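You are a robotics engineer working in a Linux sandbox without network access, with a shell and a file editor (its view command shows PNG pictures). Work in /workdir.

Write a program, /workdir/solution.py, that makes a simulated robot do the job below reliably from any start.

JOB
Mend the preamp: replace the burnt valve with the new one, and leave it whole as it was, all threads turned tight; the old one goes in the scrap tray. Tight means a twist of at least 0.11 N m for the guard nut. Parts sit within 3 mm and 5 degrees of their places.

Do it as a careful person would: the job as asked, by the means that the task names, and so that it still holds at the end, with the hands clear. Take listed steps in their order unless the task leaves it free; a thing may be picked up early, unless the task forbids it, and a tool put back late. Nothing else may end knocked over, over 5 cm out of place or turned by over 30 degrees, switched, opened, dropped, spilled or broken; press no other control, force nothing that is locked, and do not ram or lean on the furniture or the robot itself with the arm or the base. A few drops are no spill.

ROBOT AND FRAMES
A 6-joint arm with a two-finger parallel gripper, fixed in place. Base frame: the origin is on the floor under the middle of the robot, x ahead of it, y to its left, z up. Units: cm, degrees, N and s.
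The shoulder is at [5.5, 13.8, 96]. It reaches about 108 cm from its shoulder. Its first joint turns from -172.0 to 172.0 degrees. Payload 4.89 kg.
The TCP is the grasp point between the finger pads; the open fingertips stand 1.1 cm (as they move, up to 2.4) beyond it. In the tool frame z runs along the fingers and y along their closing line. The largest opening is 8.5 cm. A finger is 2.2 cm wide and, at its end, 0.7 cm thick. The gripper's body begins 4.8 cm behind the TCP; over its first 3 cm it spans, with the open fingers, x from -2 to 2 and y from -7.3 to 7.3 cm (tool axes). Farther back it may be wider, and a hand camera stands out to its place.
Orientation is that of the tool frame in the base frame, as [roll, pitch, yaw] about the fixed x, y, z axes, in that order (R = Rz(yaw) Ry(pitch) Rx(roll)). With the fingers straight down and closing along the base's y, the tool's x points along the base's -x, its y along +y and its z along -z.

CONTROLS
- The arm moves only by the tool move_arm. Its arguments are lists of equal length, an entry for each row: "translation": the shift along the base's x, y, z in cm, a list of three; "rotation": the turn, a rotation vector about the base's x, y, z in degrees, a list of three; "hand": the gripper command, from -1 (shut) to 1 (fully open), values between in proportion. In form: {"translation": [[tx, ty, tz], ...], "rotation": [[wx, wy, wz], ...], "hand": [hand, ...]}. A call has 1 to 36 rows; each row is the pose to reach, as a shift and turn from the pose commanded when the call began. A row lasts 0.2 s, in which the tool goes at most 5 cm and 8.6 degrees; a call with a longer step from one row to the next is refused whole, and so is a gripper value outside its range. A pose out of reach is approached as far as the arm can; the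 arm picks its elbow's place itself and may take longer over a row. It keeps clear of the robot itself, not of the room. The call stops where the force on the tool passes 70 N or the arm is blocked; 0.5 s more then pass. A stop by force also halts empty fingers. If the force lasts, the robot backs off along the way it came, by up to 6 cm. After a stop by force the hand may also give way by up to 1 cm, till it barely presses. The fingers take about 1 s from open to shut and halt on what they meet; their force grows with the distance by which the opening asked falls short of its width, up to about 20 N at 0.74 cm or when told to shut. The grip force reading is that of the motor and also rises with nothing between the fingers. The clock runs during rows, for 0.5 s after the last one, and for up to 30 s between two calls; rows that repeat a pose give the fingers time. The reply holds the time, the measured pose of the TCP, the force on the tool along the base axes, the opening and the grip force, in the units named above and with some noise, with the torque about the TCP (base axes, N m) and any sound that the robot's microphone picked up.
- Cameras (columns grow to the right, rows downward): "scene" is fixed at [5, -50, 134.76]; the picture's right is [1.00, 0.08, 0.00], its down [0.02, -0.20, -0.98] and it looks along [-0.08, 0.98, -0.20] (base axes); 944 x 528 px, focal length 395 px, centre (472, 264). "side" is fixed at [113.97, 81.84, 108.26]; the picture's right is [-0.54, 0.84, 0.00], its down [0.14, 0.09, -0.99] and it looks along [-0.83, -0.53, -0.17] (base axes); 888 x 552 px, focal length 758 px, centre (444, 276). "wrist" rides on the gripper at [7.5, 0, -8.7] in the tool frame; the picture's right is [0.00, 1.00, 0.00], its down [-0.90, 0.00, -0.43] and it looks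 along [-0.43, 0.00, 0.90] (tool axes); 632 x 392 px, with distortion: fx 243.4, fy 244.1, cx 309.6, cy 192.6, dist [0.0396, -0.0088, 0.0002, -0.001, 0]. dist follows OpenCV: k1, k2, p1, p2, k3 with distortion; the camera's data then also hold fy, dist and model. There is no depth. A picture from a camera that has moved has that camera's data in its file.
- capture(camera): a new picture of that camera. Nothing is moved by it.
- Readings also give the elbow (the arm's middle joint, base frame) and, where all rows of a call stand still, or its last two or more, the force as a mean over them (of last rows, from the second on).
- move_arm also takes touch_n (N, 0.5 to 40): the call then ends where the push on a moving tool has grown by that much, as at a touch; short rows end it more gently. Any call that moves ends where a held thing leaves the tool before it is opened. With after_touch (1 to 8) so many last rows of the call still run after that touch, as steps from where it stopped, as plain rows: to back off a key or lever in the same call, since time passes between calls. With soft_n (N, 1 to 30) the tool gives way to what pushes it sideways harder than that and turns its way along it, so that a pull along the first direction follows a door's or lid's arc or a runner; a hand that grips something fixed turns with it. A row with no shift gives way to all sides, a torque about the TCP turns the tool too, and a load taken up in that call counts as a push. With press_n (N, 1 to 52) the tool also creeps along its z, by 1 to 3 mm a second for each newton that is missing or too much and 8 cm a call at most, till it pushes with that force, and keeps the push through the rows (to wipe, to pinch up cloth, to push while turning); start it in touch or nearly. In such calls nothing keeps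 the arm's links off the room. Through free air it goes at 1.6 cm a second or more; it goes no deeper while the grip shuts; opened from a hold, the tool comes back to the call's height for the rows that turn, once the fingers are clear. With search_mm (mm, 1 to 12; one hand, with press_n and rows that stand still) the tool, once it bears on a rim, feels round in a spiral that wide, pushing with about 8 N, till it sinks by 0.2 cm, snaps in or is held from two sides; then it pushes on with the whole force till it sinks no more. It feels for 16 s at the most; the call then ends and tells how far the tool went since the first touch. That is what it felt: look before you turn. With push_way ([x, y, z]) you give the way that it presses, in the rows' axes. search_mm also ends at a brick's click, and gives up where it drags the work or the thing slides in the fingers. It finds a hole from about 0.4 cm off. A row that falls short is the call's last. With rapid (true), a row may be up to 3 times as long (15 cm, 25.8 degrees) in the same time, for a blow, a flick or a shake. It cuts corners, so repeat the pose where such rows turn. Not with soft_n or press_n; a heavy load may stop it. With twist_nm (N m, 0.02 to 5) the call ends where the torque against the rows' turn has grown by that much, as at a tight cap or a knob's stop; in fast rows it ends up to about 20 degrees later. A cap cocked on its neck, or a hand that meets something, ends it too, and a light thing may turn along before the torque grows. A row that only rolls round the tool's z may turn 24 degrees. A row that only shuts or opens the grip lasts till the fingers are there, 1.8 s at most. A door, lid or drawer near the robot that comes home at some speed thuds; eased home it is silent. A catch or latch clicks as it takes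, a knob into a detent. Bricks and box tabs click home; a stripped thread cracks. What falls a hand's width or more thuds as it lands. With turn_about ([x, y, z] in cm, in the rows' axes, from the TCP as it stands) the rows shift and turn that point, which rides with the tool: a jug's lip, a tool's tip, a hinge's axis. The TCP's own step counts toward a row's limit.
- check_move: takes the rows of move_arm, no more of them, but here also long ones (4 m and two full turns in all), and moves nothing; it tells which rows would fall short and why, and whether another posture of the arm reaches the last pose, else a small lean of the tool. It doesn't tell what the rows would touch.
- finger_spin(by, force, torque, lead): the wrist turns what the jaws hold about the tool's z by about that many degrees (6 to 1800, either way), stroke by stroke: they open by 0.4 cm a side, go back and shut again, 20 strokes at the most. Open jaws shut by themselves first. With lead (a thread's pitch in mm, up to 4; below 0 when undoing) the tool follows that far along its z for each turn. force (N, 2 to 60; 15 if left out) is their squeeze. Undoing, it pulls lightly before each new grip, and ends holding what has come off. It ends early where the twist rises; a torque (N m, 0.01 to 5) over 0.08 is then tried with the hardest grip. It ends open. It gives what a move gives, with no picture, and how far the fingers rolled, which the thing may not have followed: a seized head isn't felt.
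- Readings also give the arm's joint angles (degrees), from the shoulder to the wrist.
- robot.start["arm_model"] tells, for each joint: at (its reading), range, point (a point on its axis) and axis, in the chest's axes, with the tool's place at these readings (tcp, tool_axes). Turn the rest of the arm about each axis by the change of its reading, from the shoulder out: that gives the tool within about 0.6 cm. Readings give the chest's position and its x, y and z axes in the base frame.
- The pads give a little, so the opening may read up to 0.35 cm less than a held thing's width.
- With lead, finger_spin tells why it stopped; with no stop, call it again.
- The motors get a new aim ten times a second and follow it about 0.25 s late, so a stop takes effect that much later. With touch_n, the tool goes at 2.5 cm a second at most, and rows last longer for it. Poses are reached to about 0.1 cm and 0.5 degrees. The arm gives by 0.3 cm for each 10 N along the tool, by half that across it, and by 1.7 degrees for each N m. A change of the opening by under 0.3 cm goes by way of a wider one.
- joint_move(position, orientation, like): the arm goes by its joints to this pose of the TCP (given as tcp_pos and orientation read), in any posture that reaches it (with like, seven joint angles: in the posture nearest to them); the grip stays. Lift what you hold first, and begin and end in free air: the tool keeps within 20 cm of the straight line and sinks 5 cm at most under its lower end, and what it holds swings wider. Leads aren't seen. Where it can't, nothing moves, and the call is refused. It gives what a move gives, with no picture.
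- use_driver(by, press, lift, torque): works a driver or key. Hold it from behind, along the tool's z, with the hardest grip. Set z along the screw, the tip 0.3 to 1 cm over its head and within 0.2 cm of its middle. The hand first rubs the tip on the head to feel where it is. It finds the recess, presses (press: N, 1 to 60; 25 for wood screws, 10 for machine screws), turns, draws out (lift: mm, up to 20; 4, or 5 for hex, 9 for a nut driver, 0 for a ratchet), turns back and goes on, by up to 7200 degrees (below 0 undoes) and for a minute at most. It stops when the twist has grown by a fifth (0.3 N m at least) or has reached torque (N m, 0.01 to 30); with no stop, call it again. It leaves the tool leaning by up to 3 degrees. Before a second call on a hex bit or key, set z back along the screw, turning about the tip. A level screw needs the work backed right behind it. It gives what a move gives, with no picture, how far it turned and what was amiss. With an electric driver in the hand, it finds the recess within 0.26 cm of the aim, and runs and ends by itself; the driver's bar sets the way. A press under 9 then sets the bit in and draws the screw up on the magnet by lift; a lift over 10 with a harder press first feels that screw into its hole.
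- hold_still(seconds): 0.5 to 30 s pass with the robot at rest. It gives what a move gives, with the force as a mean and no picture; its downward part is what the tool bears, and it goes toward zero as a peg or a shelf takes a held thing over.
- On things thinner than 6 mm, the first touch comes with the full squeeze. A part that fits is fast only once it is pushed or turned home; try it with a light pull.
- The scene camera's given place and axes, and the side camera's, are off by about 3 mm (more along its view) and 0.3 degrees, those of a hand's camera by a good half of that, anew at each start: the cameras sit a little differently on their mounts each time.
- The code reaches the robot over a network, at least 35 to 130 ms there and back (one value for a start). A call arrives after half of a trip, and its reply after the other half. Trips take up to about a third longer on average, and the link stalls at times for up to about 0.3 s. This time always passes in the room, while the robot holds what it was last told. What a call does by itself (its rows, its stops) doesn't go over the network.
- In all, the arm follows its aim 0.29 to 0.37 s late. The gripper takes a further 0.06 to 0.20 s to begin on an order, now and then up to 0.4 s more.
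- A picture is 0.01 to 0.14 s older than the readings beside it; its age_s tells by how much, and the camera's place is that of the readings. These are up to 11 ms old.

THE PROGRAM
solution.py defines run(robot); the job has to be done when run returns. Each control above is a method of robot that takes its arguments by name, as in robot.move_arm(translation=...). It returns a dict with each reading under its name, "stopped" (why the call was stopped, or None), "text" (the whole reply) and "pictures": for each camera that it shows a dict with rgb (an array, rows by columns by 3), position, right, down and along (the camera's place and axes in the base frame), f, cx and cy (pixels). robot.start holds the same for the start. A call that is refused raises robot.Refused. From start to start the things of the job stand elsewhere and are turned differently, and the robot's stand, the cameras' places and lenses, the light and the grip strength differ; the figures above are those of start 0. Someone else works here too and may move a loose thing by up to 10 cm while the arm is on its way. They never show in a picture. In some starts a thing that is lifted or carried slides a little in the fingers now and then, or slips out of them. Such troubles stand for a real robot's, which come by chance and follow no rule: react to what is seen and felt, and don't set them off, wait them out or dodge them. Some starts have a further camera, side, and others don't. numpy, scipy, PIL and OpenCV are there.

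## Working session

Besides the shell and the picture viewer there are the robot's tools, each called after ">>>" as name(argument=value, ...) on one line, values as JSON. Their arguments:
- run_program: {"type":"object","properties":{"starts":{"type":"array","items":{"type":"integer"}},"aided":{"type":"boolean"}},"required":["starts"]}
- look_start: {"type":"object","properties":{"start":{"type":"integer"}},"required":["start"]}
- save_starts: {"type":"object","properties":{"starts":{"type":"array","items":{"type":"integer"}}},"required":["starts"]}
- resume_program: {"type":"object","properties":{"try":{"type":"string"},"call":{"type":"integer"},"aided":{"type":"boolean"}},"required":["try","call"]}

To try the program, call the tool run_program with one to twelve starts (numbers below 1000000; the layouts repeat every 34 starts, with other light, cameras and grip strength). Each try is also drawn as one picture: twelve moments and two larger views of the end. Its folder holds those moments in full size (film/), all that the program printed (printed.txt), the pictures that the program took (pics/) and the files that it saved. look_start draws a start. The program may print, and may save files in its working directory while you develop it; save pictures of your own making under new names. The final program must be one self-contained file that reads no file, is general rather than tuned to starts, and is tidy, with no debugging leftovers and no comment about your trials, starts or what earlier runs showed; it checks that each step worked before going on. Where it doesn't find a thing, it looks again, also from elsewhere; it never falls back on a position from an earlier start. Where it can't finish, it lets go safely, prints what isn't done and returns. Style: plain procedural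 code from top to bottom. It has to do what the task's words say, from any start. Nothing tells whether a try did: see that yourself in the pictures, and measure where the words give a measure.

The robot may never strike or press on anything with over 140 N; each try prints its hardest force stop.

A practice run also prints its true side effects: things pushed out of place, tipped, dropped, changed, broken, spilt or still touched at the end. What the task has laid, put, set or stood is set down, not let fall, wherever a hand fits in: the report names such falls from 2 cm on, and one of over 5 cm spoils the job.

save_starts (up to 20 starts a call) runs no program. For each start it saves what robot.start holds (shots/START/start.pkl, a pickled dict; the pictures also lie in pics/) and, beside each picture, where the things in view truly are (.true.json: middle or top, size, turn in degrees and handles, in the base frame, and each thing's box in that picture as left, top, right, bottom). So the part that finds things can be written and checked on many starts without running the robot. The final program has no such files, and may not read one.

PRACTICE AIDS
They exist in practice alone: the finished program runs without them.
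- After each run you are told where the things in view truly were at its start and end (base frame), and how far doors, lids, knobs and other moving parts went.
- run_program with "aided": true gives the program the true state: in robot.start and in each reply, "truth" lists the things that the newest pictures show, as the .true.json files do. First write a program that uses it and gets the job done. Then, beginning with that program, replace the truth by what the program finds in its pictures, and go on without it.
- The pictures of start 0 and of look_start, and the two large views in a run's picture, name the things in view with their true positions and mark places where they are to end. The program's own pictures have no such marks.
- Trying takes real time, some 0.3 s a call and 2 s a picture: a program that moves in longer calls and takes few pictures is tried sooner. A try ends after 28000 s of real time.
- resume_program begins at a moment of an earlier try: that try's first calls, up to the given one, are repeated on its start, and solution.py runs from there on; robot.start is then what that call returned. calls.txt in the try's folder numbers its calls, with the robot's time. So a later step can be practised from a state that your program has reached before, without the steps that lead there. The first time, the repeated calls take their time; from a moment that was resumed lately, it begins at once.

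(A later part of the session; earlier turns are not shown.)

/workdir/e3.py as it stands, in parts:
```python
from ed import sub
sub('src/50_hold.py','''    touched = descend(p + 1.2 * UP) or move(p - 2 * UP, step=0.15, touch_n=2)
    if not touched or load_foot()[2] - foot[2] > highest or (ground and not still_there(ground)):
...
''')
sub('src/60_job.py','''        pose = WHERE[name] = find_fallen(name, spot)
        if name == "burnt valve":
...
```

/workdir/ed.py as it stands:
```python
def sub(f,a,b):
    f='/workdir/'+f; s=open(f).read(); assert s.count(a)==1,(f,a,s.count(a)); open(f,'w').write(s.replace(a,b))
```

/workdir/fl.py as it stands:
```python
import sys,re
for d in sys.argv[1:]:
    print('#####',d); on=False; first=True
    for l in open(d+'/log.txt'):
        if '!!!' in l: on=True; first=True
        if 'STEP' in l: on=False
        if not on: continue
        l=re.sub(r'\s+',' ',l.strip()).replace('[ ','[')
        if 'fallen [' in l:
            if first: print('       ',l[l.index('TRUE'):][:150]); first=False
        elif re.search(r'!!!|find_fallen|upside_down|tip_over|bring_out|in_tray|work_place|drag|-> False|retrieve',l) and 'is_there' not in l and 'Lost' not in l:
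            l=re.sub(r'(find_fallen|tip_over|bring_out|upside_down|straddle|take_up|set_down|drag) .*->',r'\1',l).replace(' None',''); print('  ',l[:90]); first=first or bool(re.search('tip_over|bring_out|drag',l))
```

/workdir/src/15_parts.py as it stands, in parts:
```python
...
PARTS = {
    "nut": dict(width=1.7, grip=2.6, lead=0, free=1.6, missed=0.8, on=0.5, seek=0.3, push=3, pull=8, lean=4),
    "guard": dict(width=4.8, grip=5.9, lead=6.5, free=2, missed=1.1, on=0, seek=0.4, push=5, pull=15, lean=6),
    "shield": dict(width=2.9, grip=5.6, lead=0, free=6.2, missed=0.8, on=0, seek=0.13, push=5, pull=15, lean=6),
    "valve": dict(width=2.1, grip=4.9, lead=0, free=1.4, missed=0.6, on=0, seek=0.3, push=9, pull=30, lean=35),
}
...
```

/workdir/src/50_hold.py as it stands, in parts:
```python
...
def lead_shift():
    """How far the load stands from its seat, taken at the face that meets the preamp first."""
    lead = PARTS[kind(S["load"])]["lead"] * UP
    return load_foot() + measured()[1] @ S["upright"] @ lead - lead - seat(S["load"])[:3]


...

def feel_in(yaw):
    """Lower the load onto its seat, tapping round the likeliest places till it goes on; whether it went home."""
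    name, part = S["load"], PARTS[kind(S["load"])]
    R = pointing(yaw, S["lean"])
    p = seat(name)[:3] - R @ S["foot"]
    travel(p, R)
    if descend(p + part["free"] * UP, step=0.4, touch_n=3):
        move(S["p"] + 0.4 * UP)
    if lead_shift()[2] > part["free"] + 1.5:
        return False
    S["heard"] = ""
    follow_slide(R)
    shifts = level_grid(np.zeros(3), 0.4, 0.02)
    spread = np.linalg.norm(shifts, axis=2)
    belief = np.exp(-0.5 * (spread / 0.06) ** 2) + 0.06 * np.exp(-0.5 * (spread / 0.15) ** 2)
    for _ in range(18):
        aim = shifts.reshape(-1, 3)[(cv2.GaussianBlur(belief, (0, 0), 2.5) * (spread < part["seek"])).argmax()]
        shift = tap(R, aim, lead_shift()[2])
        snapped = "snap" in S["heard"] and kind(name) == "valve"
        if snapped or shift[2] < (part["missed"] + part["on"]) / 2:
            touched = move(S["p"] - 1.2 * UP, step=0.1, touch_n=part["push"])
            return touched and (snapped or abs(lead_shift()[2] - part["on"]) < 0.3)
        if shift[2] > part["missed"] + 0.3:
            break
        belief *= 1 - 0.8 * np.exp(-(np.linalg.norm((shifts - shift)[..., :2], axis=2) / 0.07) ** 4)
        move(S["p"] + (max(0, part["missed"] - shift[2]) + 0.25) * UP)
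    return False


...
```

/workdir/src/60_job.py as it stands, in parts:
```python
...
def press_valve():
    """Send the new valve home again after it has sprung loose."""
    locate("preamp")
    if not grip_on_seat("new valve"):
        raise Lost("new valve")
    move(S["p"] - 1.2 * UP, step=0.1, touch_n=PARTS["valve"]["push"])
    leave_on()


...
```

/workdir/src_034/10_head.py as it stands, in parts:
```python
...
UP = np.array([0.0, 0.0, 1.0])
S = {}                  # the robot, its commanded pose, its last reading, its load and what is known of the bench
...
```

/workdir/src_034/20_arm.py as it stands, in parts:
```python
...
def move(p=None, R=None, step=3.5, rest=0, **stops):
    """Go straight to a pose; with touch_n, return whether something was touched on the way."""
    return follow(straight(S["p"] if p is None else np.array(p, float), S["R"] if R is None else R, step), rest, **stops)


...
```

```bash
cd /workdir && awk '$1>950 && $1<1115' runs/035_start13/log.txt | cut -c1-230 | grep -v "share\|is_there\|inspect"; echo;  awk '$1>870 && $1<1330' runs/035_start17/log.txt | cut -c1-230 | grep  "\*\|inhand\|STEP\|follow"
```

```text
  956.0       pic 057_nut 
  956.0         refine inner nut [0.01 0.   0.   0.  ] 0.81
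  956.0 locate inner nut [172.1 352.1] -> [ 62.87  65.59  76.   172.1 ]
  956.0 choose_grip inner nut -> [0.00 172.10]
  961.5       pic 058_nut 
  961.5         measure inner nut [ 0.03 -0.03  0.    0.  ] 0.76
  961.5 still_there inner nut -> True
  961.5   choose_grip inner nut -> [0.00 262.10]
  983.7   straddle inner nut [62.87 65.59 76.  ] 262.10 0.00 -> True
  987.3 centre inner nut [62.87 65.59 76.  ] 172.10 -> [62.87 65.59 76.  ]
 1007.8 straddle inner nut [62.87 65.59 76.  ] 172.10 0.00 -> True
 1010.0 take_up inner nut [62.87 65.59 76.  ] 0.00 -> True
 1011.7 choose_grip inner nut -> [0.00 21.12]
 1019.4       pic 059_preamp  inhand [-0.01 -0.04  1.73] foot [-0.04 -0.    2.6 ] tilt 0
 1019.4         measure preamp [-0.03  0.04  0.   -0.01] 0.62
 1019.4 still_there preamp -> True
 1030.8       * TOUCH  [75.62, 41.84, 89.68] [179.7, 0.0, -159.1] F [-0.8, 0.8, -0.1] w 1.63  foot [-0.17  0.53  0.58]
 1031.7     follow_slide [-0.04 -0.    2.6 ] [-0.04  0.    2.38]
 1041.7       * TOUCH  [75.8, 41.3, 89.58] [179.7, 0.0, -158.6] F [0.2, 0.8, -0.6] w 1.63  foot [ 0.01 -0.01  0.7 ]
 1047.8       * TOUCH  [75.81, 41.36, 89.35] [-179.9, 0.3, -158.9] F [5.4, 2.3, -4.4] w 1.63  foot [0.04 0.04 0.47]
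 1049.0       * TOUCH  [75.79, 41.32, 89.56] [-180.0, 0.3, -158.8] F [2.5, 2.6, -0.4] w 1.63  foot [0.02 0.   0.68]
 1049.0 feel_in 21.12 -> True
 1070.9       * the grip shut on nothing  [75.75, 41.22, 89.39] [-179.7, 0.0, -129.1] F [0.1, 0.8, 0.5] w 0.48 150.0 
 1073.9 !!! GiveUp the inner nut did not turn down tight
 1079.5       pic 060_None 
 1079.5 free_place inner nut [] -> [62.92 65.43 76.  ]
 1082.5       pic 061_preamp 
 1086.2       pic 062_preamp 
 1086.2         refine preamp [ 0.   -0.06  0.   -0.05] 0.65
 1086.2 locate preamp -> [79.42 41.43 76.    1.49]
 1086.2 choose_grip inner nut -> [0.00 21.12]
 1104.1 straddle inner nut [75.83 41.34 86.5   1.49] 21.12 0.00 -> True
 1109.5 take_up inner nut [75.83 41.34 86.5   1.49] 0.00 -> False
 1112.6       pic 063_preamp 

  872.0 === STEP put_on:guard call 268 real 1215
  914.3       pic 053_preamp  inhand [ 0.12 -0.02  2.62] foot [-0.   -0.    5.93] tilt 0
  925.5       * TOUCH  [75.4, 37.32, 86.9] [179.7, -0.1, 142.9] F [0.0, 0.3, -0.4] w 4.79  foot [0.32 0.4  1.09]
  926.5     follow_slide [-0.   -0.    5.93] [-0.    0.    5.92]
  931.8       * TOUCH  [75.1, 36.92, 85.81] [-179.8, -0.1, 143.0] F [-0.8, 0.0, 0.4] w 4.79  foot [0.02 0.01 0.01]
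  933.5       * TOUCH  [75.09, 36.92, 85.81] [-179.9, -0.1, 142.9] F [0.2, 0.2, -0.3] w 4.79  foot [0.01 0.   0.01]
  939.2 === STEP put_on:inner nut call 304 real 1278
 1006.9       pic 059_preamp  inhand [ 0.15 -0.05  1.97] foot [ 0.09 -0.    2.59] tilt 0
 1020.1       * TOUCH  [72.21, 39.59, 89.87] [179.9, -0.2, -159.3] F [0.6, -0.3, -0.1] w 1.71  foot [-0.09  0.48  0.8 ]
 1021.1     follow_slide [ 0.09 -0.    2.59] [0.09 0.   2.59]
 1027.9       * TOUCH  [72.28, 39.17, 89.58] [179.9, 0.1, -159.7] F [0.8, 1.8, -4.5] w 1.71  foot [-0.01  0.06  0.51]
 1029.1       * TOUCH  [72.28, 39.15, 89.67] [-180.0, 0.0, -159.7] F [-0.1, 0.7, 0.2] w 1.71  foot [-0.01  0.04  0.6 ]
 1049.1       *   [72.17, 39.16, 89.69] [179.8, 0.0, 110.5] F [0.4, 0.0, -0.7] w 2.56 270.0 
 1115.7       *   [72.15, 39.17, 89.35] [-179.3, 0.5, -159.5] F [-0.5, 0.0, 1.0] w 2.56 900.0 
 1180.3       *   [72.15, 39.12, 89.15] [180.0, 0.6, -160.1] F [-0.5, 1.1, -0.5] w 2.56 900.0 
 1213.7       * the twist at the wrist rose to the torque asked for  [72.17, 39.13, 89.14] [-180.0, -0.5, -179.8] F [0.6, -0.7, 0.4] w 2.56 248.0 
 1217.3 === STEP put_on:outer nut call 371 real 1602
 1287.7       pic 064_preamp  inhand [-0.06  0.02  1.85] foot [-0.03  0.    2.61] tilt 0
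 1301.7       * TOUCH  [77.83, 35.26, 89.74] [-179.9, -0.2, -164.0] F [0.4, -0.6, -0.1] w 1.64  foot [-0.1   0.51  0.65]
 1302.6     follow_slide [-0.03  0.    2.61] [-0.03  0.    2.46]
 1306.8       * TOUCH  [77.92, 34.71, 89.67] [179.7, 0.1, -163.5] F [-0.7, 0.9, -0.7] w 1.64  foot [-0.   -0.02  0.73]
 1310.7       * TOUCH  [77.97, 34.85, 89.73] [-179.9, -0.2, -164.1] F [-0.8, -2.3, 0.4] w 1.64  foot [0.04 0.1  0.79]
 1318.1       * TOUCH  [77.86, 34.76, 89.43] [180.0, 0.0, -163.6] F [-0.2, -0.8, 0.1] w 1.64  foot [-0.06  0.02  0.49]
 1319.5       * TOUCH  [77.86, 34.76, 89.43] [180.0, 0.0, -163.6] F [-0.2, 0.1, 0.6] w 1.64  foot [-0.06  0.02  0.49]
```

```bash
cd /workdir && cat > t32.py <<'EOF'
import glob,re,sys,numpy as np
for f in sorted(glob.glob('runs/029*/log.txt')+glob.glob('runs/03[0-9]*/log.txt')):
    step='';T=[]
    for l in open(f):
        if 'STEP' in l: step=l.split('STEP')[1].split(' call')[0].strip(); T=[]
        if 'put_on' in step and 'nut' in step:
            if 'TOUCH' in l and 'foot [' in l:
                F=eval(re.search(r'F (\[.*?\])',l).group(1)); ft=[float(x) for x in re.search(r'foot \[(.*?)\]',l).group(1).split()]
                T.append((ft,F))
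            if 'feel_in' in l and len(T)>1:
                (a,Fa),(b,Fb)=T[-2:]
                if abs(a[2]-b[2])>.03 or np.linalg.norm(Fa)>2.3 or np.linalg.norm(Fb)>2.3 or abs(b[2]-.49)>.06: print(f[5:-8],step[7:],len(T),a,Fa,b,Fb,l.split('->')[1].strip())
                else: print('.',end='')
                T=[]
EOF
python3 t32.py
```

```text
...029_start11 outer nut 4 [0.09, -0.0, 0.47] [0.9, -1.9, -2.4] [0.09, -0.0, 0.47] [-1.0, 0.7, -0.5] True
029_start15 inner nut 11 [-0.2, -0.03, 0.5] [-0.5, -0.9, -1.5] [-0.19, -0.0, 0.59] [0.2, -0.4, 0.1] True
029_start15 outer nut 18 [-0.1, -0.04, 0.59] [-2.1, 1.4, -1.7] [-0.04, -0.01, 0.76] [-0.9, 0.0, 0.0] True
...029_start3 outer nut 4 [-0.12, -0.02, 0.54] [-4.0, -1.5, 0.2] [-0.11, -0.02, 0.54] [-3.3, -0.7, -0.1] True
029_start4 inner nut 9 [-0.06, -0.03, 0.63] [-2.3, -0.7, 0.3] [-0.07, -0.02, 0.51] [0.3, -0.8, -0.3] True
..029_start5 outer nut 3 [0.03, -0.05, 0.44] [1.3, -2.0, 0.8] [0.03, -0.05, 0.44] [0.8, 0.0, -0.2] True
..029_start7 inner nut 4 [0.04, 0.02, 0.48] [1.4, 1.8, 0.5] [0.04, 0.02, 0.48] [0.7, 1.6, 0.3] True
....030_start10 outer nut 3 [-0.04, -0.0, 0.58] [0.2, 0.9, -0.2] [-0.07, -0.01, 0.5] [1.1, 2.0, -0.2] True
..030_start19 inner nut 3 [0.06, -0.02, 0.49] [4.2, 1.4, -2.4] [0.06, -0.02, 0.49] [4.2, 1.4, -0.2] True
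.030_start36 inner nut 3 [-0.04, 0.03, 0.48] [-2.3, -0.7, 0.0] [-0.04, 0.03, 0.48] [-0.3, 0.3, 0.8] True
...030_start43 inner nut 3 [0.02, 0.05, 0.5] [1.1, 3.1, -2.5] [0.02, 0.05, 0.5] [0.4, 2.9, 0.7] True
.....032_start0 inner nut 3 [0.03, 0.08, 0.5] [0.5, 1.8, -3.3] [0.07, 0.07, 0.5] [0.5, 0.1, -0.3] True
032_start0 outer nut 3 [-0.05, 0.04, 0.5] [-0.2, 0.9, 0.1] [-0.05, 0.05, 0.5] [0.4, 3.3, 0.4] True
..034_start7 inner nut 7 [0.08, 0.04, 0.49] [-0.3, -0.1, 0.1] [0.08, 0.04, 0.49] [3.4, 1.0, -0.7] True
...035_start10 inner nut 6 [-0.08, -0.01, 0.64] [-1.6, -2.3, -0.7] [-0.09, -0.02, 0.49] [0.2, -0.5, 0.4] True
...035_start12 inner nut 4 [0.01, 0.03, 0.49] [-0.1, -1.8, -1.6] [0.02, 0.03, 0.49] [0.0, -0.2, -0.7] True
.035_start13 inner nut 4 [0.04, 0.04, 0.47] [5.4, 2.3, -4.4] [0.02, 0.0, 0.68] [2.5, 2.6, -0.4] True
......035_start17 inner nut 3 [-0.01, 0.06, 0.51] [0.8, 1.8, -4.5] [-0.01, 0.04, 0.6] [-0.1, 0.7, 0.2] True
....035_start19 outer nut 3 [0.02, -0.03, 0.47] [1.2, -2.0, 0.4] [0.02, -0.02, 0.47] [0.6, -0.6, -0.4] True
035_start9 inner nut 3 [0.06, 0.06, 0.52] [2.4, 0.3, -0.4] [0.07, 0.06, 0.52] [0.2, 0.2, 0.9] True
035_start9 outer nut 3 [-0.05, 0.0, 0.51] [-1.4, 0.3, 0.8] [-0.04, 0.0, 0.51] [-3.4, -0.5, -0.4] True
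```

```bash
cd /workdir && cp -r src src_035 && python3 - <<'EOF'
from ed import sub
sub('src/50_hold.py','''def feel_in(yaw):''','''def push_home(force):
    """Ease the load where it binds and push it down, again if it ends higher than it was; whether it met a stop."""
    before = lead_shift()[2]
    for _ in range(4):
        move(S["p"] + np.multiply(S["reading"]["force"], [0.015, 0.015, 0.03]), rest=1)
        touched = move(S["p"] - 1.2 * UP, step=0.1, touch_n=force)
        if lead_shift()[2] < before + 0.05:
            return touched
    return False


def feel_in(yaw):''')
sub('src/50_hold.py','''            touched = move(S["p"] - 1.2 * UP, step=0.1, touch_n=part["push"])
            return touched and (snapped or abs(lead_shift()[2] - part["on"]) < 0.3)
''','''            return push_home(part["push"]) and (snapped or abs(lead_shift()[2] - part["on"]) < 0.3)
''')
sub('src/60_job.py','''    move(S["p"] - 1.2 * UP, step=0.1, touch_n=PARTS["valve"]["push"])
''','''    push_home(PARTS["valve"]["push"])
''')
EOF
./mk.sh; awk '$1>1195 && $1<1300' runs/035_start12/log.txt | cut -c1-200 | grep -v "share\|is_there\|inspect"; grep -B12 -A12 "straddle.*False" runs/035_start19/log.txt | cut -c1-200 | grep -v "share\|is_there"
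```

```text
 1196.3       *   [51.5, 50.21, 89.21] [179.9, -0.1, -143.7] F [0.9, 1.0, 0.5] w 2.57 900.0 
 1213.6       * the twist at the wrist rose to the torque asked for  [51.5, 50.17, 89.19] [179.9, 0.2, 169.8] F [0.2, 0.1, -1.2] w 2.57 104.0 
 1216.3 tighten inner nut -> None
 1217.2 === STEP put_on:outer nut call 400 real 1618
 1219.7       pic 060_preamp 
 1223.4       pic 061_preamp 
 1223.4         refine preamp [-0.05 -0.05  0.   -0.44] 0.7
 1223.4 locate preamp -> [ 53.74  47.35  76.   -50.42]
 1233.6       pic 062_nut 
 1233.6         refine outer nut [ 0.03 -0.01  0.    1.2 ] 0.79
 1233.6 locate outer nut [179.7 359.7] -> [ 49.62  68.81  76.   180.9 ]
 1233.6 choose_grip outer nut -> [0.00 180.90]
 1239.3       pic 063_nut 
 1239.3         measure outer nut [-0.02  0.03  0.    0.  ] 0.74
 1239.3 still_there outer nut -> True
 1239.3   choose_grip outer nut -> [0.00 270.90]
 1257.2   straddle outer nut [49.62 68.81 76.  ] 270.90 0.00 -> True
 1260.7 centre outer nut [49.62 68.81 76.  ] 180.90 -> [49.63 68.81 76.  ]
 1281.3 straddle outer nut [49.63 68.81 76.  ] 180.90 0.00 -> True
 1283.1 take_up outer nut [49.63 68.81 76.  ] 0.00 -> True
 1284.8 choose_grip outer nut -> [0.00 30.18]
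 1288.0       * stopped in row 13: the held thing left the tool; the commanded pose is now the measured on  [52.17, 59.38, 88.44] [-179.9, 0.3, -57.7] F [0.7, 0.2, 0.9] w 0.0  
 1288.0 !!! Lost outer nut
 1291.0       pic 064_preamp 
 1291.0         fallen ['1.28 lying nut [ 50.9  64.8  76.  107.7]', '1.20 None [51.  64.8 76.   0. ]', '0.60 lying nut [38.5 47.7 76.  89.8]'] TRUE [([51.5, 50.2, 87.1], -55.0, 0), ([50.9, 64.8, 76.9]
 1297.5       pic 065_preamp 
 1297.5         fallen ['1.53 lying nut [50.9 64.7 76.  99.6]'] TRUE [([51.5, 50.2, 87.1], -55.0, 0), ([50.9, 64.8, 76.9], 13.0, 90)]
 1297.5         refine outer nut [ 0.   -0.    0.    2.26] 0.63
 1297.5   find_fallen outer nut [ 52.17  59.38  88.44 122.3 ] -> [ 50.91  64.72  76.   101.89]
  881.0 locate preamp -> [ 69.82  44.51  75.98 -50.11]
  885.5       pic 051_guard 
  885.5         refine guard [ 0.01  0.01  0.   -0.04] 0.84
  885.5   inspect guard -> [ 73.37  27.95  75.98 -50.02]
  885.5 locate guard [-49.98 130.02] -> [ 73.37  27.95  75.98 -50.02]
  885.5 choose_grip guard -> [0.00 -50.02]
  888.6       pic 052_guard 
  888.6         measure guard [ 0.05  0.04  0.   -0.13] 0.89
  888.6 still_there guard -> True
  895.6       * TOUCH  [73.25, 27.91, 84.27] [179.8, -0.3, 130.1] F [-1.3, -1.0, 2.0] w 6.82  
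  897.3 straddle guard [73.37 27.95 75.98] -50.02 0.00 -> False
  899.1       pic 053_guard 
  899.1         refine guard [-0.25  0.33  0.    5.25] 0.06
  899.1   inspect guard -> None
  901.9       pic 054_guard 
  904.9       pic 055_guard 
  904.9         refine guard [ 0.   -0.07  0.    0.22] 0.83
  904.9   inspect guard -> [ 79.61  29.74  75.98 128.12]
  904.9 locate guard [-50.02 129.98] -> [ 79.61  29.74  75.98 -51.88]
```

>>> run_program(starts=[69,70,71,72,73,74,75,76,81,78,83,85], aided=true)

```text
start 69: the program ran to its end; ended at 1529 s after 486 calls; force stops 0; side effects: none; picture: runs/036_start69/film.png
truly, at the start (base frame, cm): valve preamp middle [71.0, 53.5, 81.6], turned -63.0 degrees; valve shield middle [72.9, 50.6, 82.8], turned -63.0 degrees; valve guard middle [72.9, 50.6, 83.2], turned -63.0 degrees; new valve middle [76.9, 33.8, 79.2], turned -48.0 degrees; guard nut middle [71.3, 53.8, 87.1], turned -63.0 degrees; guard nut middle [74.5, 47.4, 87.1], turned -63.0 degrees; scrap top [51.5, 51.1, 76.4], turned -52.0 degrees; valve holder middle [78.5, 35.3, 76.6], turned -48.0 degrees
truly, at the end (base frame, cm): valve preamp middle [71.0, 53.5, 81.6], turned -64.0 degrees; valve shield middle [72.9, 50.5, 82.8], turned -65.0 degrees; valve guard middle [72.9, 50.5, 83.2], turned -63.0 degrees; new valve middle [72.9, 50.5, 82.7], turned -48.0 degrees; guard nut middle [71.3, 53.8, 87.1], turned 122.0 degrees; guard nut middle [74.5, 47.3, 87.1], turned -138.0 degrees; burnt valve middle [51.4, 51.2, 79.0], turned -63.0 degrees; scrap top [51.5, 51.1, 76.4], turned -52.0 degrees; valve holder middle [78.5, 35.3, 76.6], turned -48.0 degrees; scrap tray middle [51.5, 51.1, 77.1], turned -52.0 degrees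; pliers middle [70.6, 74.2, 76.8], turned -17.0 degrees; open pedal shell middle [91.6, 69.7, 77.8], turned -69.0 degrees; tool drawer middle [73.9, 43.5, 62.3], slid to 0.0 (shut 0.0, open 32.0); pedal circuit board middle [103.6, 61.2, 77.0], turned -41.0 degrees
truly, parts that move: tool drawer slides from 0 (shut) to 320 (open) mm: 0 at the start, 0 to 0 on the way, 0 at the end; heat knob turns from 0 (shut) to 270 (open) degrees: 0 at the start, 0 to 0 on the way, 0 at the end; lead drawer slides from 0 (shut) to 320 (open) mm: 0 at the start, 0 to 0 on the way, 0 at the end; soldering station switch turns from -12 (shut) to 12 (open) degrees: -12 at the start, -12 to -12 on the way, -12 at the end
Done: the new valve is in, the preamp is closed and tight, and the burnt valve is in the scrap tray.
t 1528.7 real 1447

start 70: the program ran to its end; ended at 2079 s after 721 calls; force stops 0; side effects: none; picture: runs/036_start70/film.png
truly, at the start (base frame, cm): valve preamp middle [58.5, 46.4, 81.6], turned -31.0 degrees; valve shield middle [61.7, 44.9, 82.8], turned -31.0 degrees; valve guard middle [61.7, 44.9, 83.2], turned -31.0 degrees; new valve middle [68.7, 36.1, 79.2], turned -31.0 degrees; guard nut middle [58.6, 46.8, 87.1], turned -31.0 degrees; guard nut middle [64.8, 43.1, 87.1], turned -31.0 degrees; scrap top [61.5, 62.9, 76.4], turned -29.0 degrees
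truly, at the end (base frame, cm): valve preamp middle [58.5, 46.4, 81.6], turned -31.0 degrees; valve shield middle [61.8, 45.0, 82.8], turned -30.0 degrees; valve guard middle [61.8, 45.0, 83.2], turned -31.0 degrees; new valve middle [61.8, 45.0, 82.7], turned -31.0 degrees; guard nut middle [58.7, 46.8, 87.1], turned -61.0 degrees; guard nut middle [64.8, 43.1, 87.1], turned 172.0 degrees; burnt valve middle [61.5, 62.9, 79.0], turned -31.0 degrees; scrap top [61.5, 62.9, 76.4], turned -29.0 degrees; valve holder middle [69.9, 38.0, 76.6], turned -31.0 degrees; scrap tray middle [61.5, 62.9, 77.1], turned -29.0 degrees; tool drawer middle [70.3, 47.0, 62.3], slid to 0.0 (shut 0.0, open 32.0); pliers middle [67.0, 77.7, 76.8], turned -17.0 degrees
truly, parts that move: tool drawer slides from 0 (shut) to 320 (open) mm: 0 at the start, 0 to 0 on the way, 0 at the end; heat knob turns from 0 (shut) to 270 (open) degrees: 0 at the start, 0 to 0 on the way, 0 at the end
Done: the new valve is in, the preamp is closed and tight, and the burnt valve is in the scrap tray.
t 2078.8 real 1921

start 71: the program ran to its end; ended at 1449 s after 405 calls; force stops 0; side effects: none; picture: runs/036_start71/film.png
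truly, at the start (base frame, cm): valve preamp middle [71.2, 39.1, 81.6], turned -33.0 degrees; valve shield middle [74.4, 37.6, 82.8], turned -33.0 degrees; valve guard middle [74.4, 37.6, 83.2], turned -33.0 degrees; new valve middle [76.8, 22.8, 79.2], turned -32.0 degrees; guard nut middle [71.4, 39.5, 87.1], turned -33.0 degrees; guard nut middle [77.4, 35.6, 87.1], turned -33.0 degrees; scrap top [57.2, 52.2, 76.4], turned -48.0 degrees; scrap tray middle [57.2, 52.2, 77.1], turned -48.0 degrees
truly, at the end (base frame, cm): valve preamp middle [71.2, 39.1, 81.6], turned -33.0 degrees; valve shield middle [74.4, 37.4, 82.8], turned -34.0 degrees; valve guard middle [74.3, 37.4, 83.2], turned -33.0 degrees; new valve middle [74.4, 37.5, 82.7], turned -32.0 degrees; guard nut middle [71.4, 39.5, 87.1], turned -42.0 degrees; guard nut middle [77.4, 35.5, 87.1], turned -49.0 degrees; burnt valve middle [57.2, 52.1, 79.0], turned -33.0 degrees; scrap top [57.2, 52.2, 76.4], turned -48.0 degrees; valve holder middle [77.9, 24.7, 76.6], turned -32.0 degrees; scrap tray middle [57.2, 52.2, 77.1], turned -48.0 degrees; pliers middle [77.6, 67.2, 76.8], turned -17.0 degrees; tool drawer middle [80.9, 36.4, 62.3], slid to 0.0 (shut 0.0, open 32.0); open pedal shell middle [98.6, 62.6, 77.8], turned -69.0 degrees
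truly, parts that move: tool drawer slides from 0 (shut) to 320 (open) mm: 0 at the start, 0 to 0 on the way, 0 at the end; cleaning cupboard door turns from 0 (shut) to 100 (open) degrees: 0 at the start, 0 to 0 on the way, 0 at the end
Done: the new valve is in, the preamp is closed and tight, and the burnt valve is in the scrap tray.
t 1449.1 real 1413

start 72: the program ran to its end; ended at 1611 s after 450 calls; force stops 0; side effects: none; picture: runs/036_start72/film.png
truly, at the start (base frame, cm): valve preamp middle [68.3, 45.6, 81.6], turned -55.0 degrees; valve shield middle [70.6, 42.9, 82.8], turned -55.0 degrees; valve guard middle [70.6, 43.0, 83.2], turned -55.0 degrees; new valve middle [89.9, 32.4, 79.2], turned -17.0 degrees; guard nut middle [68.6, 45.9, 87.1], turned -55.0 degrees; guard nut middle [72.7, 40.0, 87.1], turned -55.0 degrees; scrap top [84.3, 49.9, 76.4], turned 3.0 degrees
truly, at the end (base frame, cm): valve preamp middle [68.3, 45.6, 81.6], turned -55.0 degrees; valve shield middle [70.6, 43.0, 82.8], turned -57.0 degrees; valve guard middle [70.7, 42.9, 83.2], turned -55.0 degrees; new valve middle [70.6, 42.9, 82.7], turned -18.0 degrees; guard nut middle [68.5, 45.9, 87.1], turned -107.0 degrees; guard nut middle [72.6, 40.0, 87.1], turned -75.0 degrees; burnt valve middle [83.6, 49.3, 79.0], turned 5.0 degrees; scrap top [84.3, 49.9, 76.4], turned 3.0 degrees; scrap tray middle [84.3, 49.9, 77.1], turned 3.0 degrees; valve holder middle [90.6, 34.5, 76.6], turned -18.0 degrees; pliers middle [81.2, 70.7, 76.8], turned -17.0 degrees; tool drawer middle [84.5, 39.9, 62.3], slid to 0.0 (shut 0.0, open 32.0)
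truly, parts that move: tool drawer slides from 0 (shut) to 320 (open) mm: 0 at the start, 0 to 0 on the way, 0 at the end; cleaning cupboard door turns from 0 (shut) to 100 (open) degrees: 0 at the start, 0 to 0 on the way, 0 at the end
Done: the new valve is in, the preamp is closed and tight, and the burnt valve is in the scrap tray.
t 1610.8 real 1518

start 73: the program ran to its end; ended at 1508 s after 474 calls; force stops 0; side effects: none; picture: runs/036_start73/film.png
truly, at the start (base frame, cm): valve preamp middle [71.2, 38.9, 81.6], turned -57.0 degrees; valve shield middle [73.4, 36.2, 82.8], turned -57.0 degrees; valve guard middle [73.4, 36.2, 83.2], turned -57.0 degrees; new valve middle [83.1, 25.3, 79.2], turned -13.0 degrees; guard nut middle [71.4, 39.2, 87.1], turned -57.0 degrees; guard nut middle [75.3, 33.1, 87.1], turned -57.0 degrees; scrap top [60.7, 56.5, 76.4], turned -47.0 degrees
truly, at the end (base frame, cm): valve preamp middle [71.1, 38.9, 81.6], turned -58.0 degrees; valve shield middle [73.3, 36.2, 82.8], turned -59.0 degrees; valve guard middle [73.3, 36.1, 83.2], turned -57.0 degrees; new valve middle [73.3, 36.1, 82.7], turned -13.0 degrees; guard nut middle [71.4, 39.2, 87.1], turned -3.0 degrees; guard nut middle [75.3, 33.1, 87.1], turned -76.0 degrees; burnt valve middle [60.5, 56.7, 79.0], turned -58.0 degrees; scrap top [60.7, 56.5, 76.4], turned -47.0 degrees; valve holder middle [83.6, 27.4, 76.6], turned -13.0 degrees; scrap tray middle [60.7, 56.5, 77.1], turned -47.0 degrees; tool drawer middle [80.9, 36.4, 62.3], slid to 0.0 (shut 0.0, open 32.0); pliers middle [77.6, 67.2, 76.8], turned -17.0 degrees
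truly, parts that move: tool drawer slides from 0 (shut) to 320 (open) mm: 0 at the start, 0 to 0 on the way, 0 at the end
Done: the new valve is in, the preamp is closed and tight, and the burnt valve is in the scrap tray.
t 1507.6 real 1459

start 74: the program ran to its end; ended at 1467 s after 443 calls; force stops 0; side effects: none; picture: runs/036_start74/film.png
truly, at the start (base frame, cm): valve preamp middle [70.2, 35.0, 81.6], turned -34.0 degrees; valve shield middle [73.3, 33.4, 82.8], turned -34.0 degrees; valve guard middle [73.3, 33.4, 83.2], turned -34.0 degrees; new valve middle [77.0, 22.8, 79.2], turned -68.0 degrees; guard nut middle [70.3, 35.4, 87.1], turned -34.0 degrees; guard nut middle [76.3, 31.4, 87.1], turned -34.0 degrees; scrap top [60.8, 51.0, 76.4], turned -13.0 degrees; valve holder middle [79.0, 23.6, 76.6], turned -68.0 degrees
truly, at the end (base frame, cm): valve preamp middle [70.2, 35.0, 81.6], turned -34.0 degrees; valve shield middle [73.3, 33.5, 82.8], turned -32.0 degrees; valve guard middle [73.3, 33.5, 83.2], turned -34.0 degrees; new valve middle [73.3, 33.4, 82.7], turned -68.0 degrees; guard nut middle [70.3, 35.4, 87.1], turned -46.0 degrees; guard nut middle [76.3, 31.4, 87.1], turned -51.0 degrees; burnt valve middle [61.0, 51.0, 79.0], turned -34.0 degrees; scrap top [60.8, 51.0, 76.4], turned -13.0 degrees; valve holder middle [79.1, 23.6, 76.6], turned -68.0 degrees; scrap tray middle [60.8, 51.0, 77.1], turned -13.0 degrees; tool drawer middle [77.4, 32.9, 62.3], slid to 0.0 (shut 0.0, open 32.0); pliers middle [74.1, 63.6, 76.8], turned -17.0 degrees; open pedal shell middle [95.1, 59.1, 77.8], turned -69.0 degrees
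truly, parts that move: tool drawer slides from 0 (shut) to 320 (open) mm: 0 at the start, 0 to 0 on the way, 0 at the end; heat knob turns from 0 (shut) to 270 (open) degrees: 0 at the start, 0 to 0 on the way, 0 at the end
Done: the new valve is in, the preamp is closed and tight, and the burnt valve is in the scrap tray.
t 1467.4 real 1405

start 75: the program ran to its end; ended at 1615 s after 475 calls; force stops 0; side effects: none; picture: runs/036_start75/film.png
truly, at the start (base frame, cm): valve preamp middle [70.5, 39.6, 81.6], turned -49.0 degrees; valve shield middle [73.1, 37.2, 82.8], turned -49.0 degrees; valve guard middle [73.1, 37.2, 83.2], turned -49.0 degrees; new valve middle [88.0, 30.9, 79.2], turned -38.0 degrees; guard nut middle [70.8, 39.9, 87.1], turned -49.0 degrees; guard nut middle [75.5, 34.5, 87.1], turned -49.0 degrees; scrap top [83.9, 50.8, 76.4], turned -102.0 degrees
truly, at the end (base frame, cm): valve preamp middle [70.5, 39.6, 81.6], turned -49.0 degrees; valve shield middle [73.1, 37.1, 82.8], turned -49.0 degrees; valve guard middle [73.1, 37.2, 83.2], turned -49.0 degrees; new valve middle [73.1, 37.2, 82.7], turned -37.0 degrees; guard nut middle [70.8, 39.9, 87.1], turned -74.0 degrees; guard nut middle [75.4, 34.4, 87.1], turned 159.0 degrees; burnt valve middle [83.3, 50.4, 79.0], turned 11.0 degrees; scrap top [83.9, 50.8, 76.4], turned -102.0 degrees; valve holder middle [89.3, 32.7, 76.6], turned -38.0 degrees; scrap tray middle [83.9, 50.8, 77.1], turned -102.0 degrees; tool drawer middle [80.9, 36.4, 62.3], slid to 0.0 (shut 0.0, open 32.0); pliers middle [77.6, 67.1, 76.8], turned -17.0 degrees
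truly, parts that move: tool drawer slides from 0 (shut) to 320 (open) mm: 0 at the start, 0 to 0 on the way, 0 at the end; cleaning cupboard door turns from 0 (shut) to 100 (open) degrees: 0 at the start, 0 to 0 on the way, 0 at the end
Done: the new valve is in, the preamp is closed and tight, and the burnt valve is in the scrap tray.
t 1615.1 real 1551

start 76: the program ran to its end; ended at 1492 s after 452 calls; force stops 0; side effects: none; picture: runs/036_start76/film.png
truly, at the start (base frame, cm): valve preamp middle [66.6, 43.6, 81.6], turned -95.0 degrees; valve shield middle [66.7, 40.1, 82.8], turned -95.0 degrees; valve guard middle [66.7, 40.1, 83.2], turned -95.0 degrees; new valve middle [83.5, 37.4, 79.2], turned -41.0 degrees; guard nut middle [67.0, 43.7, 87.1], turned -95.0 degrees; guard nut middle [66.4, 36.5, 87.1], turned -95.0 degrees; scrap top [55.8, 60.5, 76.4], turned -49.0 degrees; scrap tray middle [55.8, 60.5, 77.1], turned -49.0 degrees
truly, at the end (base frame, cm): valve preamp middle [66.6, 43.6, 81.6], turned -96.0 degrees; valve shield middle [66.6, 40.0, 82.8], turned -96.0 degrees; valve guard middle [66.6, 40.2, 83.2], turned -96.0 degrees; new valve middle [66.6, 40.1, 82.7], turned -41.0 degrees; guard nut middle [67.0, 43.7, 87.1], turned -161.0 degrees; guard nut middle [66.3, 36.5, 87.1], turned 111.0 degrees; burnt valve middle [55.4, 60.7, 79.0], turned -95.0 degrees; scrap top [55.8, 60.5, 76.4], turned -49.0 degrees; valve holder middle [84.9, 39.0, 76.6], turned -41.0 degrees; scrap tray middle [55.8, 60.5, 77.1], turned -49.0 degrees; tool drawer middle [77.4, 39.9, 62.3], slid to 0.0 (shut 0.0, open 32.0); pliers middle [74.1, 70.7, 76.8], turned -17.0 degrees
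truly, parts that move: tool drawer slides from 0 (shut) to 320 (open) mm: 0 at the start, 0 to 0 on the way, 0 at the end; cleaning cupboard door turns from 0 (shut) to 100 (open) degrees: 0 at the start, 0 to 0 on the way, 0 at the end
Done: the new valve is in, the preamp is closed and tight, and the burnt valve is in the scrap tray.
t 1492.4 real 1429

start 81: the program ran to its end; ended at 1470 s after 430 calls; force stops 0; side effects: none; picture: runs/036_start81/film.png
truly, at the start (base frame, cm): valve preamp middle [76.0, 41.0, 81.6], turned 1.0 degrees; valve shield middle [79.5, 41.5, 82.8], turned 1.0 degrees; valve guard middle [79.5, 41.5, 83.2], turned 1.0 degrees; new valve middle [85.5, 32.1, 79.2], turned -65.0 degrees; guard nut middle [75.9, 41.4, 87.1], turned 1.0 degrees; guard nut middle [83.1, 41.5, 87.1], turned 1.0 degrees; scrap top [62.0, 51.8, 76.4], turned -55.0 degrees
truly, at the end (base frame, cm): valve preamp middle [76.0, 41.0, 81.6], turned 1.0 degrees; valve shield middle [79.4, 41.4, 82.8], turned 2.0 degrees; valve guard middle [79.4, 41.4, 83.2], turned 1.0 degrees; new valve middle [79.5, 41.4, 82.7], turned -65.0 degrees; guard nut middle [75.9, 41.3, 87.1], turned -9.0 degrees; guard nut middle [83.1, 41.5, 87.1], turned -12.0 degrees; burnt valve middle [62.0, 51.8, 79.0], turned 1.0 degrees; scrap top [62.0, 51.8, 76.4], turned -55.0 degrees; valve holder middle [87.5, 33.0, 76.6], turned -65.0 degrees; scrap tray middle [62.0, 51.8, 77.1], turned -55.0 degrees; pliers middle [81.2, 70.7, 76.8], turned -17.0 degrees; tool drawer middle [84.5, 39.9, 62.3], slid to 0.0 (shut 0.0, open 32.0); open pedal shell middle [102.2, 66.1, 77.8], turned -69.0 degrees
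truly, parts that move: tool drawer slides from 0 (shut) to 320 (open) mm: 0 at the start, 0 to 0 on the way, 0 at the end; cleaning cupboard door turns from 0 (shut) to 100 (open) degrees: 0 at the start, 0 to 0 on the way, 0 at the end
Done: the new valve is in, the preamp is closed and tight, and the burnt valve is in the scrap tray.
t 1469.7 real 1412

start 78: the program ran to its end; ended at 1590 s after 462 calls; force stops 0; side effects: none; picture: runs/036_start78/film.png
truly, at the start (base frame, cm): valve preamp middle [74.5, 55.6, 81.6], turned -36.0 degrees; valve shield middle [77.5, 53.8, 82.8], turned -36.0 degrees; valve guard middle [77.5, 53.8, 83.2], turned -36.0 degrees; new valve middle [87.7, 47.1, 79.2], turned -45.0 degrees; guard nut middle [74.6, 55.9, 87.1], turned -36.0 degrees; guard nut middle [80.4, 51.7, 87.1], turned -36.0 degrees; scrap top [62.1, 66.0, 76.4], turned -36.0 degrees
truly, at the end (base frame, cm): valve preamp middle [74.5, 55.5, 81.6], turned -37.0 degrees; valve shield middle [77.6, 53.7, 82.8], turned -37.0 degrees; valve guard middle [77.5, 53.8, 83.2], turned -37.0 degrees; new valve middle [77.5, 53.7, 82.7], turned -105.0 degrees; guard nut middle [74.6, 55.9, 87.1], turned -62.0 degrees; guard nut middle [80.4, 51.5, 87.1], turned 173.0 degrees; burnt valve middle [61.9, 65.9, 79.0], turned -37.0 degrees; scrap top [62.1, 66.0, 76.4], turned -36.0 degrees; valve holder middle [89.2, 48.7, 76.6], turned -45.0 degrees; scrap tray middle [62.1, 66.0, 77.1], turned -36.0 degrees; pliers middle [77.6, 81.3, 76.8], turned -17.0 degrees; tool drawer middle [80.9, 50.5, 62.3], slid to 0.0 (shut 0.0, open 32.0); open pedal shell middle [98.6, 76.7, 77.8], turned -69.0 degrees
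truly, parts that move: tool drawer slides from 0 (shut) to 320 (open) mm: 0 at the start, 0 to 0 on the way, 0 at the end; cleaning cupboard door turns from 0 (shut) to 100 (open) degrees: 0 at the start, 0 to 0 on the way, 0 at the end
Done: the new valve is in, the preamp is closed and tight, and the burnt valve is in the scrap tray.
t 1589.7 real 1515

start 83: the program ran to its end; ended at 1700 s after 559 calls; force stops 0; side effects: none; picture: runs/036_start83/film.png
truly, at the start (base frame, cm): valve preamp middle [76.9, 44.8, 81.6], turned -24.0 degrees; valve shield middle [80.2, 43.8, 82.8], turned -24.0 degrees; valve guard middle [80.2, 43.8, 83.2], turned -24.0 degrees; new valve middle [87.6, 33.9, 79.2], turned -41.0 degrees; guard nut middle [76.9, 45.2, 87.1], turned -24.0 degrees; guard nut middle [83.5, 42.3, 87.1], turned -24.0 degrees; scrap top [60.4, 42.9, 76.4], turned -48.0 degrees; scrap tray middle [60.4, 42.9, 77.1], turned -48.0 degrees
truly, at the end (base frame, cm): valve preamp middle [76.9, 44.8, 81.6], turned -24.0 degrees; valve shield middle [80.3, 43.8, 82.8], turned -24.0 degrees; valve guard middle [80.3, 43.8, 83.2], turned -24.0 degrees; new valve middle [80.2, 43.8, 82.7], turned -40.0 degrees; guard nut middle [76.9, 45.2, 87.1], turned -42.0 degrees; guard nut middle [83.5, 42.3, 87.1], turned -42.0 degrees; burnt valve middle [60.5, 42.9, 79.0], turned -24.0 degrees; scrap top [60.4, 42.9, 76.4], turned -48.0 degrees; valve holder middle [89.0, 35.5, 76.6], turned -41.0 degrees; scrap tray middle [60.4, 42.9, 77.1], turned -48.0 degrees; pliers middle [77.6, 67.1, 76.8], turned -17.0 degrees; open pedal shell middle [98.6, 62.6, 77.8], turned -69.0 degrees; tool drawer middle [80.9, 36.4, 62.3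], slid to 0.0 (shut 0.0, open 32.0); pedal circuit board middle [110.7, 54.1, 77.0], turned -41.0 degrees
truly, parts that move: tool drawer slides from 0 (shut) to 320 (open) mm: 0 at the start, 0 to 0 on the way, 0 at the end; heat knob turns from 0 (shut) to 270 (open) degrees: 0 at the start, 0 to 0 on the way, 0 at the end; cleaning cupboard door turns from 0 (shut) to 100 (open) degrees: 0 at the start, 0 to 0 on the way, 0 at the end
Done: the new valve is in, the preamp is closed and tight, and the burnt valve is in the scrap tray.
t 1700.3 real 1603

start 85: the program ran to its end; ended at 1382 s after 401 calls; force stops 0; side effects: none; picture: runs/036_start85/film.png
truly, at the start (base frame, cm): valve preamp middle [72.0, 38.8, 81.6], turned -37.0 degrees; valve shield middle [75.0, 37.0, 82.8], turned -37.0 degrees; valve guard middle [75.0, 37.0, 83.2], turned -37.0 degrees; new valve middle [80.9, 22.1, 79.2], turned -54.0 degrees; guard nut middle [72.2, 39.2, 87.1], turned -37.0 degrees; guard nut middle [77.9, 34.8, 87.1], turned -37.0 degrees; scrap top [56.6, 54.7, 76.4], turned -26.0 degrees; valve holder middle [82.6, 23.4, 76.6], turned -54.0 degrees
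truly, at the end (base frame, cm): valve preamp middle [72.0, 38.8, 81.6], turned -37.0 degrees; valve shield middle [75.1, 37.0, 82.8], turned -37.0 degrees; valve guard middle [75.1, 37.0, 83.2], turned -37.0 degrees; new valve middle [75.0, 37.0, 82.7], turned -55.0 degrees; guard nut middle [72.2, 39.2, 87.1], turned -52.0 degrees; guard nut middle [77.9, 34.8, 87.1], turned -45.0 degrees; burnt valve middle [56.6, 54.7, 79.0], turned -37.0 degrees; scrap top [56.6, 54.7, 76.4], turned -26.0 degrees; valve holder middle [82.6, 23.4, 76.6], turned -54.0 degrees; pliers middle [74.1, 63.6, 76.8], turned -17.0 degrees; scrap tray middle [56.6, 54.7, 77.1], turned -26.0 degrees; open pedal shell middle [95.1, 59.1, 77.8], turned -69.0 degrees; tool drawer middle [77.4, 32.9, 62.3], slid to 0.0 (shut 0.0, open 32.0); pedal circuit board middle [107.1, 50.6, 77.0], turned -41.0 degrees
truly, parts that move: tool drawer slides from 0 (shut) to 320 (open) mm: 0 at the start, 0 to 0 on the way, 0 at the end; heat knob turns from 0 (shut) to 270 (open) degrees: 0 at the start, 0 to 0 on the way, 0 at the end
Done: the new valve is in, the preamp is closed and tight, and the burnt valve is in the scrap tray.
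t 1381.8 real 1339
```

```bash
cd /workdir && cp -r src src_036 && python3 sm.py runs/036_* | sed 's/| survey | -outer | -inner | -guard | -shield | -burnt//' && python3 fl.py runs/036_start70
```

```text
036_start69   | +new .60 s+0.00 .01S .02 | +shield s+0.00 -.02 -.02 | +guard 1.13 s+0.03 1.09 -.02 -.02 | +inner .79 s-0.01 .47 .47 | +outer .80 s+0.00 .79 .48 .48 END 1528.7
036_start70   | +new .60 s+0.00 .00S .00 | +shield s+0.00 <827.0 pop> .80 .11 .11 -.15S [889.5 GiveUp the shield did not go on] s+0.00 <967.6 pop> .77 .12 .00 -.00 [1037.0 GiveUp the shield did not go on] s+0.00 .82P .81 .81 .08 .12 -.11S [1204.2 GiveUp the shield did not go on] s+0.00 .77 .02 .02 | +guard 1.11 s+0.01 1.01 -.01 -.03 | +inner .79 s-0.01 .75 .48 .48 | +outer .79 s-0.01 .76 .58 .50 END 2078.8
036_start71   | +new .57 s-0.03 .12 .01S | +shield s+0.00 .01 .01 | +guard 1.11 s+0.01 .02 .00 | +inner .56 s-0.24 .50 .50 | +outer .79 s-0.01 .48 .48 END 1449.1
036_start72  | survey | -outer | -inner [531.6 Lost inner nut] | -guard | -shield | -burnt | +new .61 s+0.01 -.00S -.00 | +shield s+0.00 -.01 -.03 | +guard 1.08 s-0.02 .00 .00 | +inner .81 s+0.01 .50 .50 | +outer 1.62 s+0.82 .45 .45 END 1610.8
036_start73   | +new .57 s-0.03 .14 .01S | +shield s+0.00 .11 .11 | +guard 1.09 s-0.01 .02 .02 | +inner !take_up@952.3 ?inner@953.9 .79 s-0.01 .73 .48 .48 | +outer .81 s+0.01 .80 .48 .48 END 1507.6
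036_start74   | +new .85 s+0.25 .61 -.01S -.01 | +shield s+0.00 .12 .12 | +guard 1.12 s+0.02 .68 .02 .02 | +inner .79 s-0.01 .49 .49 | +outer .83 s+0.03 .47 .47 END 1467.4
036_start75  | survey | -outer [295.2 Lost outer nut] !straddle@313.5 [333.3 GiveUp there is no way to get at the outer nut or its place] | -inner | -guard | -shield | -burnt | +new .85 s+0.25 .13 .01S | +shield s+0.00 .02 .02 | +guard 1.09 s-0.01 .00 -.02 | +inner .81 s+0.01 .49 .49 | +outer 1.57 s+0.77 .50 .50 END 1615.1
036_start76   | +new .60 s+0.00 .21 .03S | +shield s+0.00 .81 .08 .04 | +guard 1.14 s+0.04 -.01 -.01 | +inner .79 s-0.01 .49 .50 | +outer !still_there@1254.9 .63 s-0.17 .80 .50 .50 END 1492.4
036_start78   | +new .54 s-0.06 .01S .01 | +shield s+0.00 .02 .03 | +guard 1.12 s+0.02 -.01 -.01 | +inner .80 s+0.00 .74 .75 .50 .50 | +outer .81 s+0.01 .45 .45 END 1589.7
036_start81   | +new .60 s+0.00 .01S .01 | +shield s+0.00 .10 .10 | +guard 1.13 s+0.03 .01 .01 | +inner .80 s+0.00 .46 .46 | +outer .79 s-0.01 .48 .48 END 1469.7
036_start83   | +new .60 s+0.00 .50 .61 .47 .59 .54 .60 .59 .50 .59 .49 .60 .59 -.01S -.01 | +shield s+0.00 .08 .08 | +guard 1.09 s-0.01 .01 .00 | +inner !take_up@1135.7 ?inner@1137.5 !still_there@1207.2 .82 s+0.02 .70 .51 .51 | +outer .81 s+0.01 .47 .47 END 1700.3
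036_start85   | +new .59 s-0.01 .13 .02S | +shield s+0.00 -.00 .02 | +guard 1.10 s+0.00 .01 .01 | +inner .80 s+0.00 .48 .48 | +outer .83 s+0.03 .44 .43 END 1381.8
##### runs/036_start70
   889.5 !!! GiveUp the shield did not go on
   1037.0 !!! GiveUp the shield did not go on
   1204.2 !!! GiveUp the shield did not go on
```

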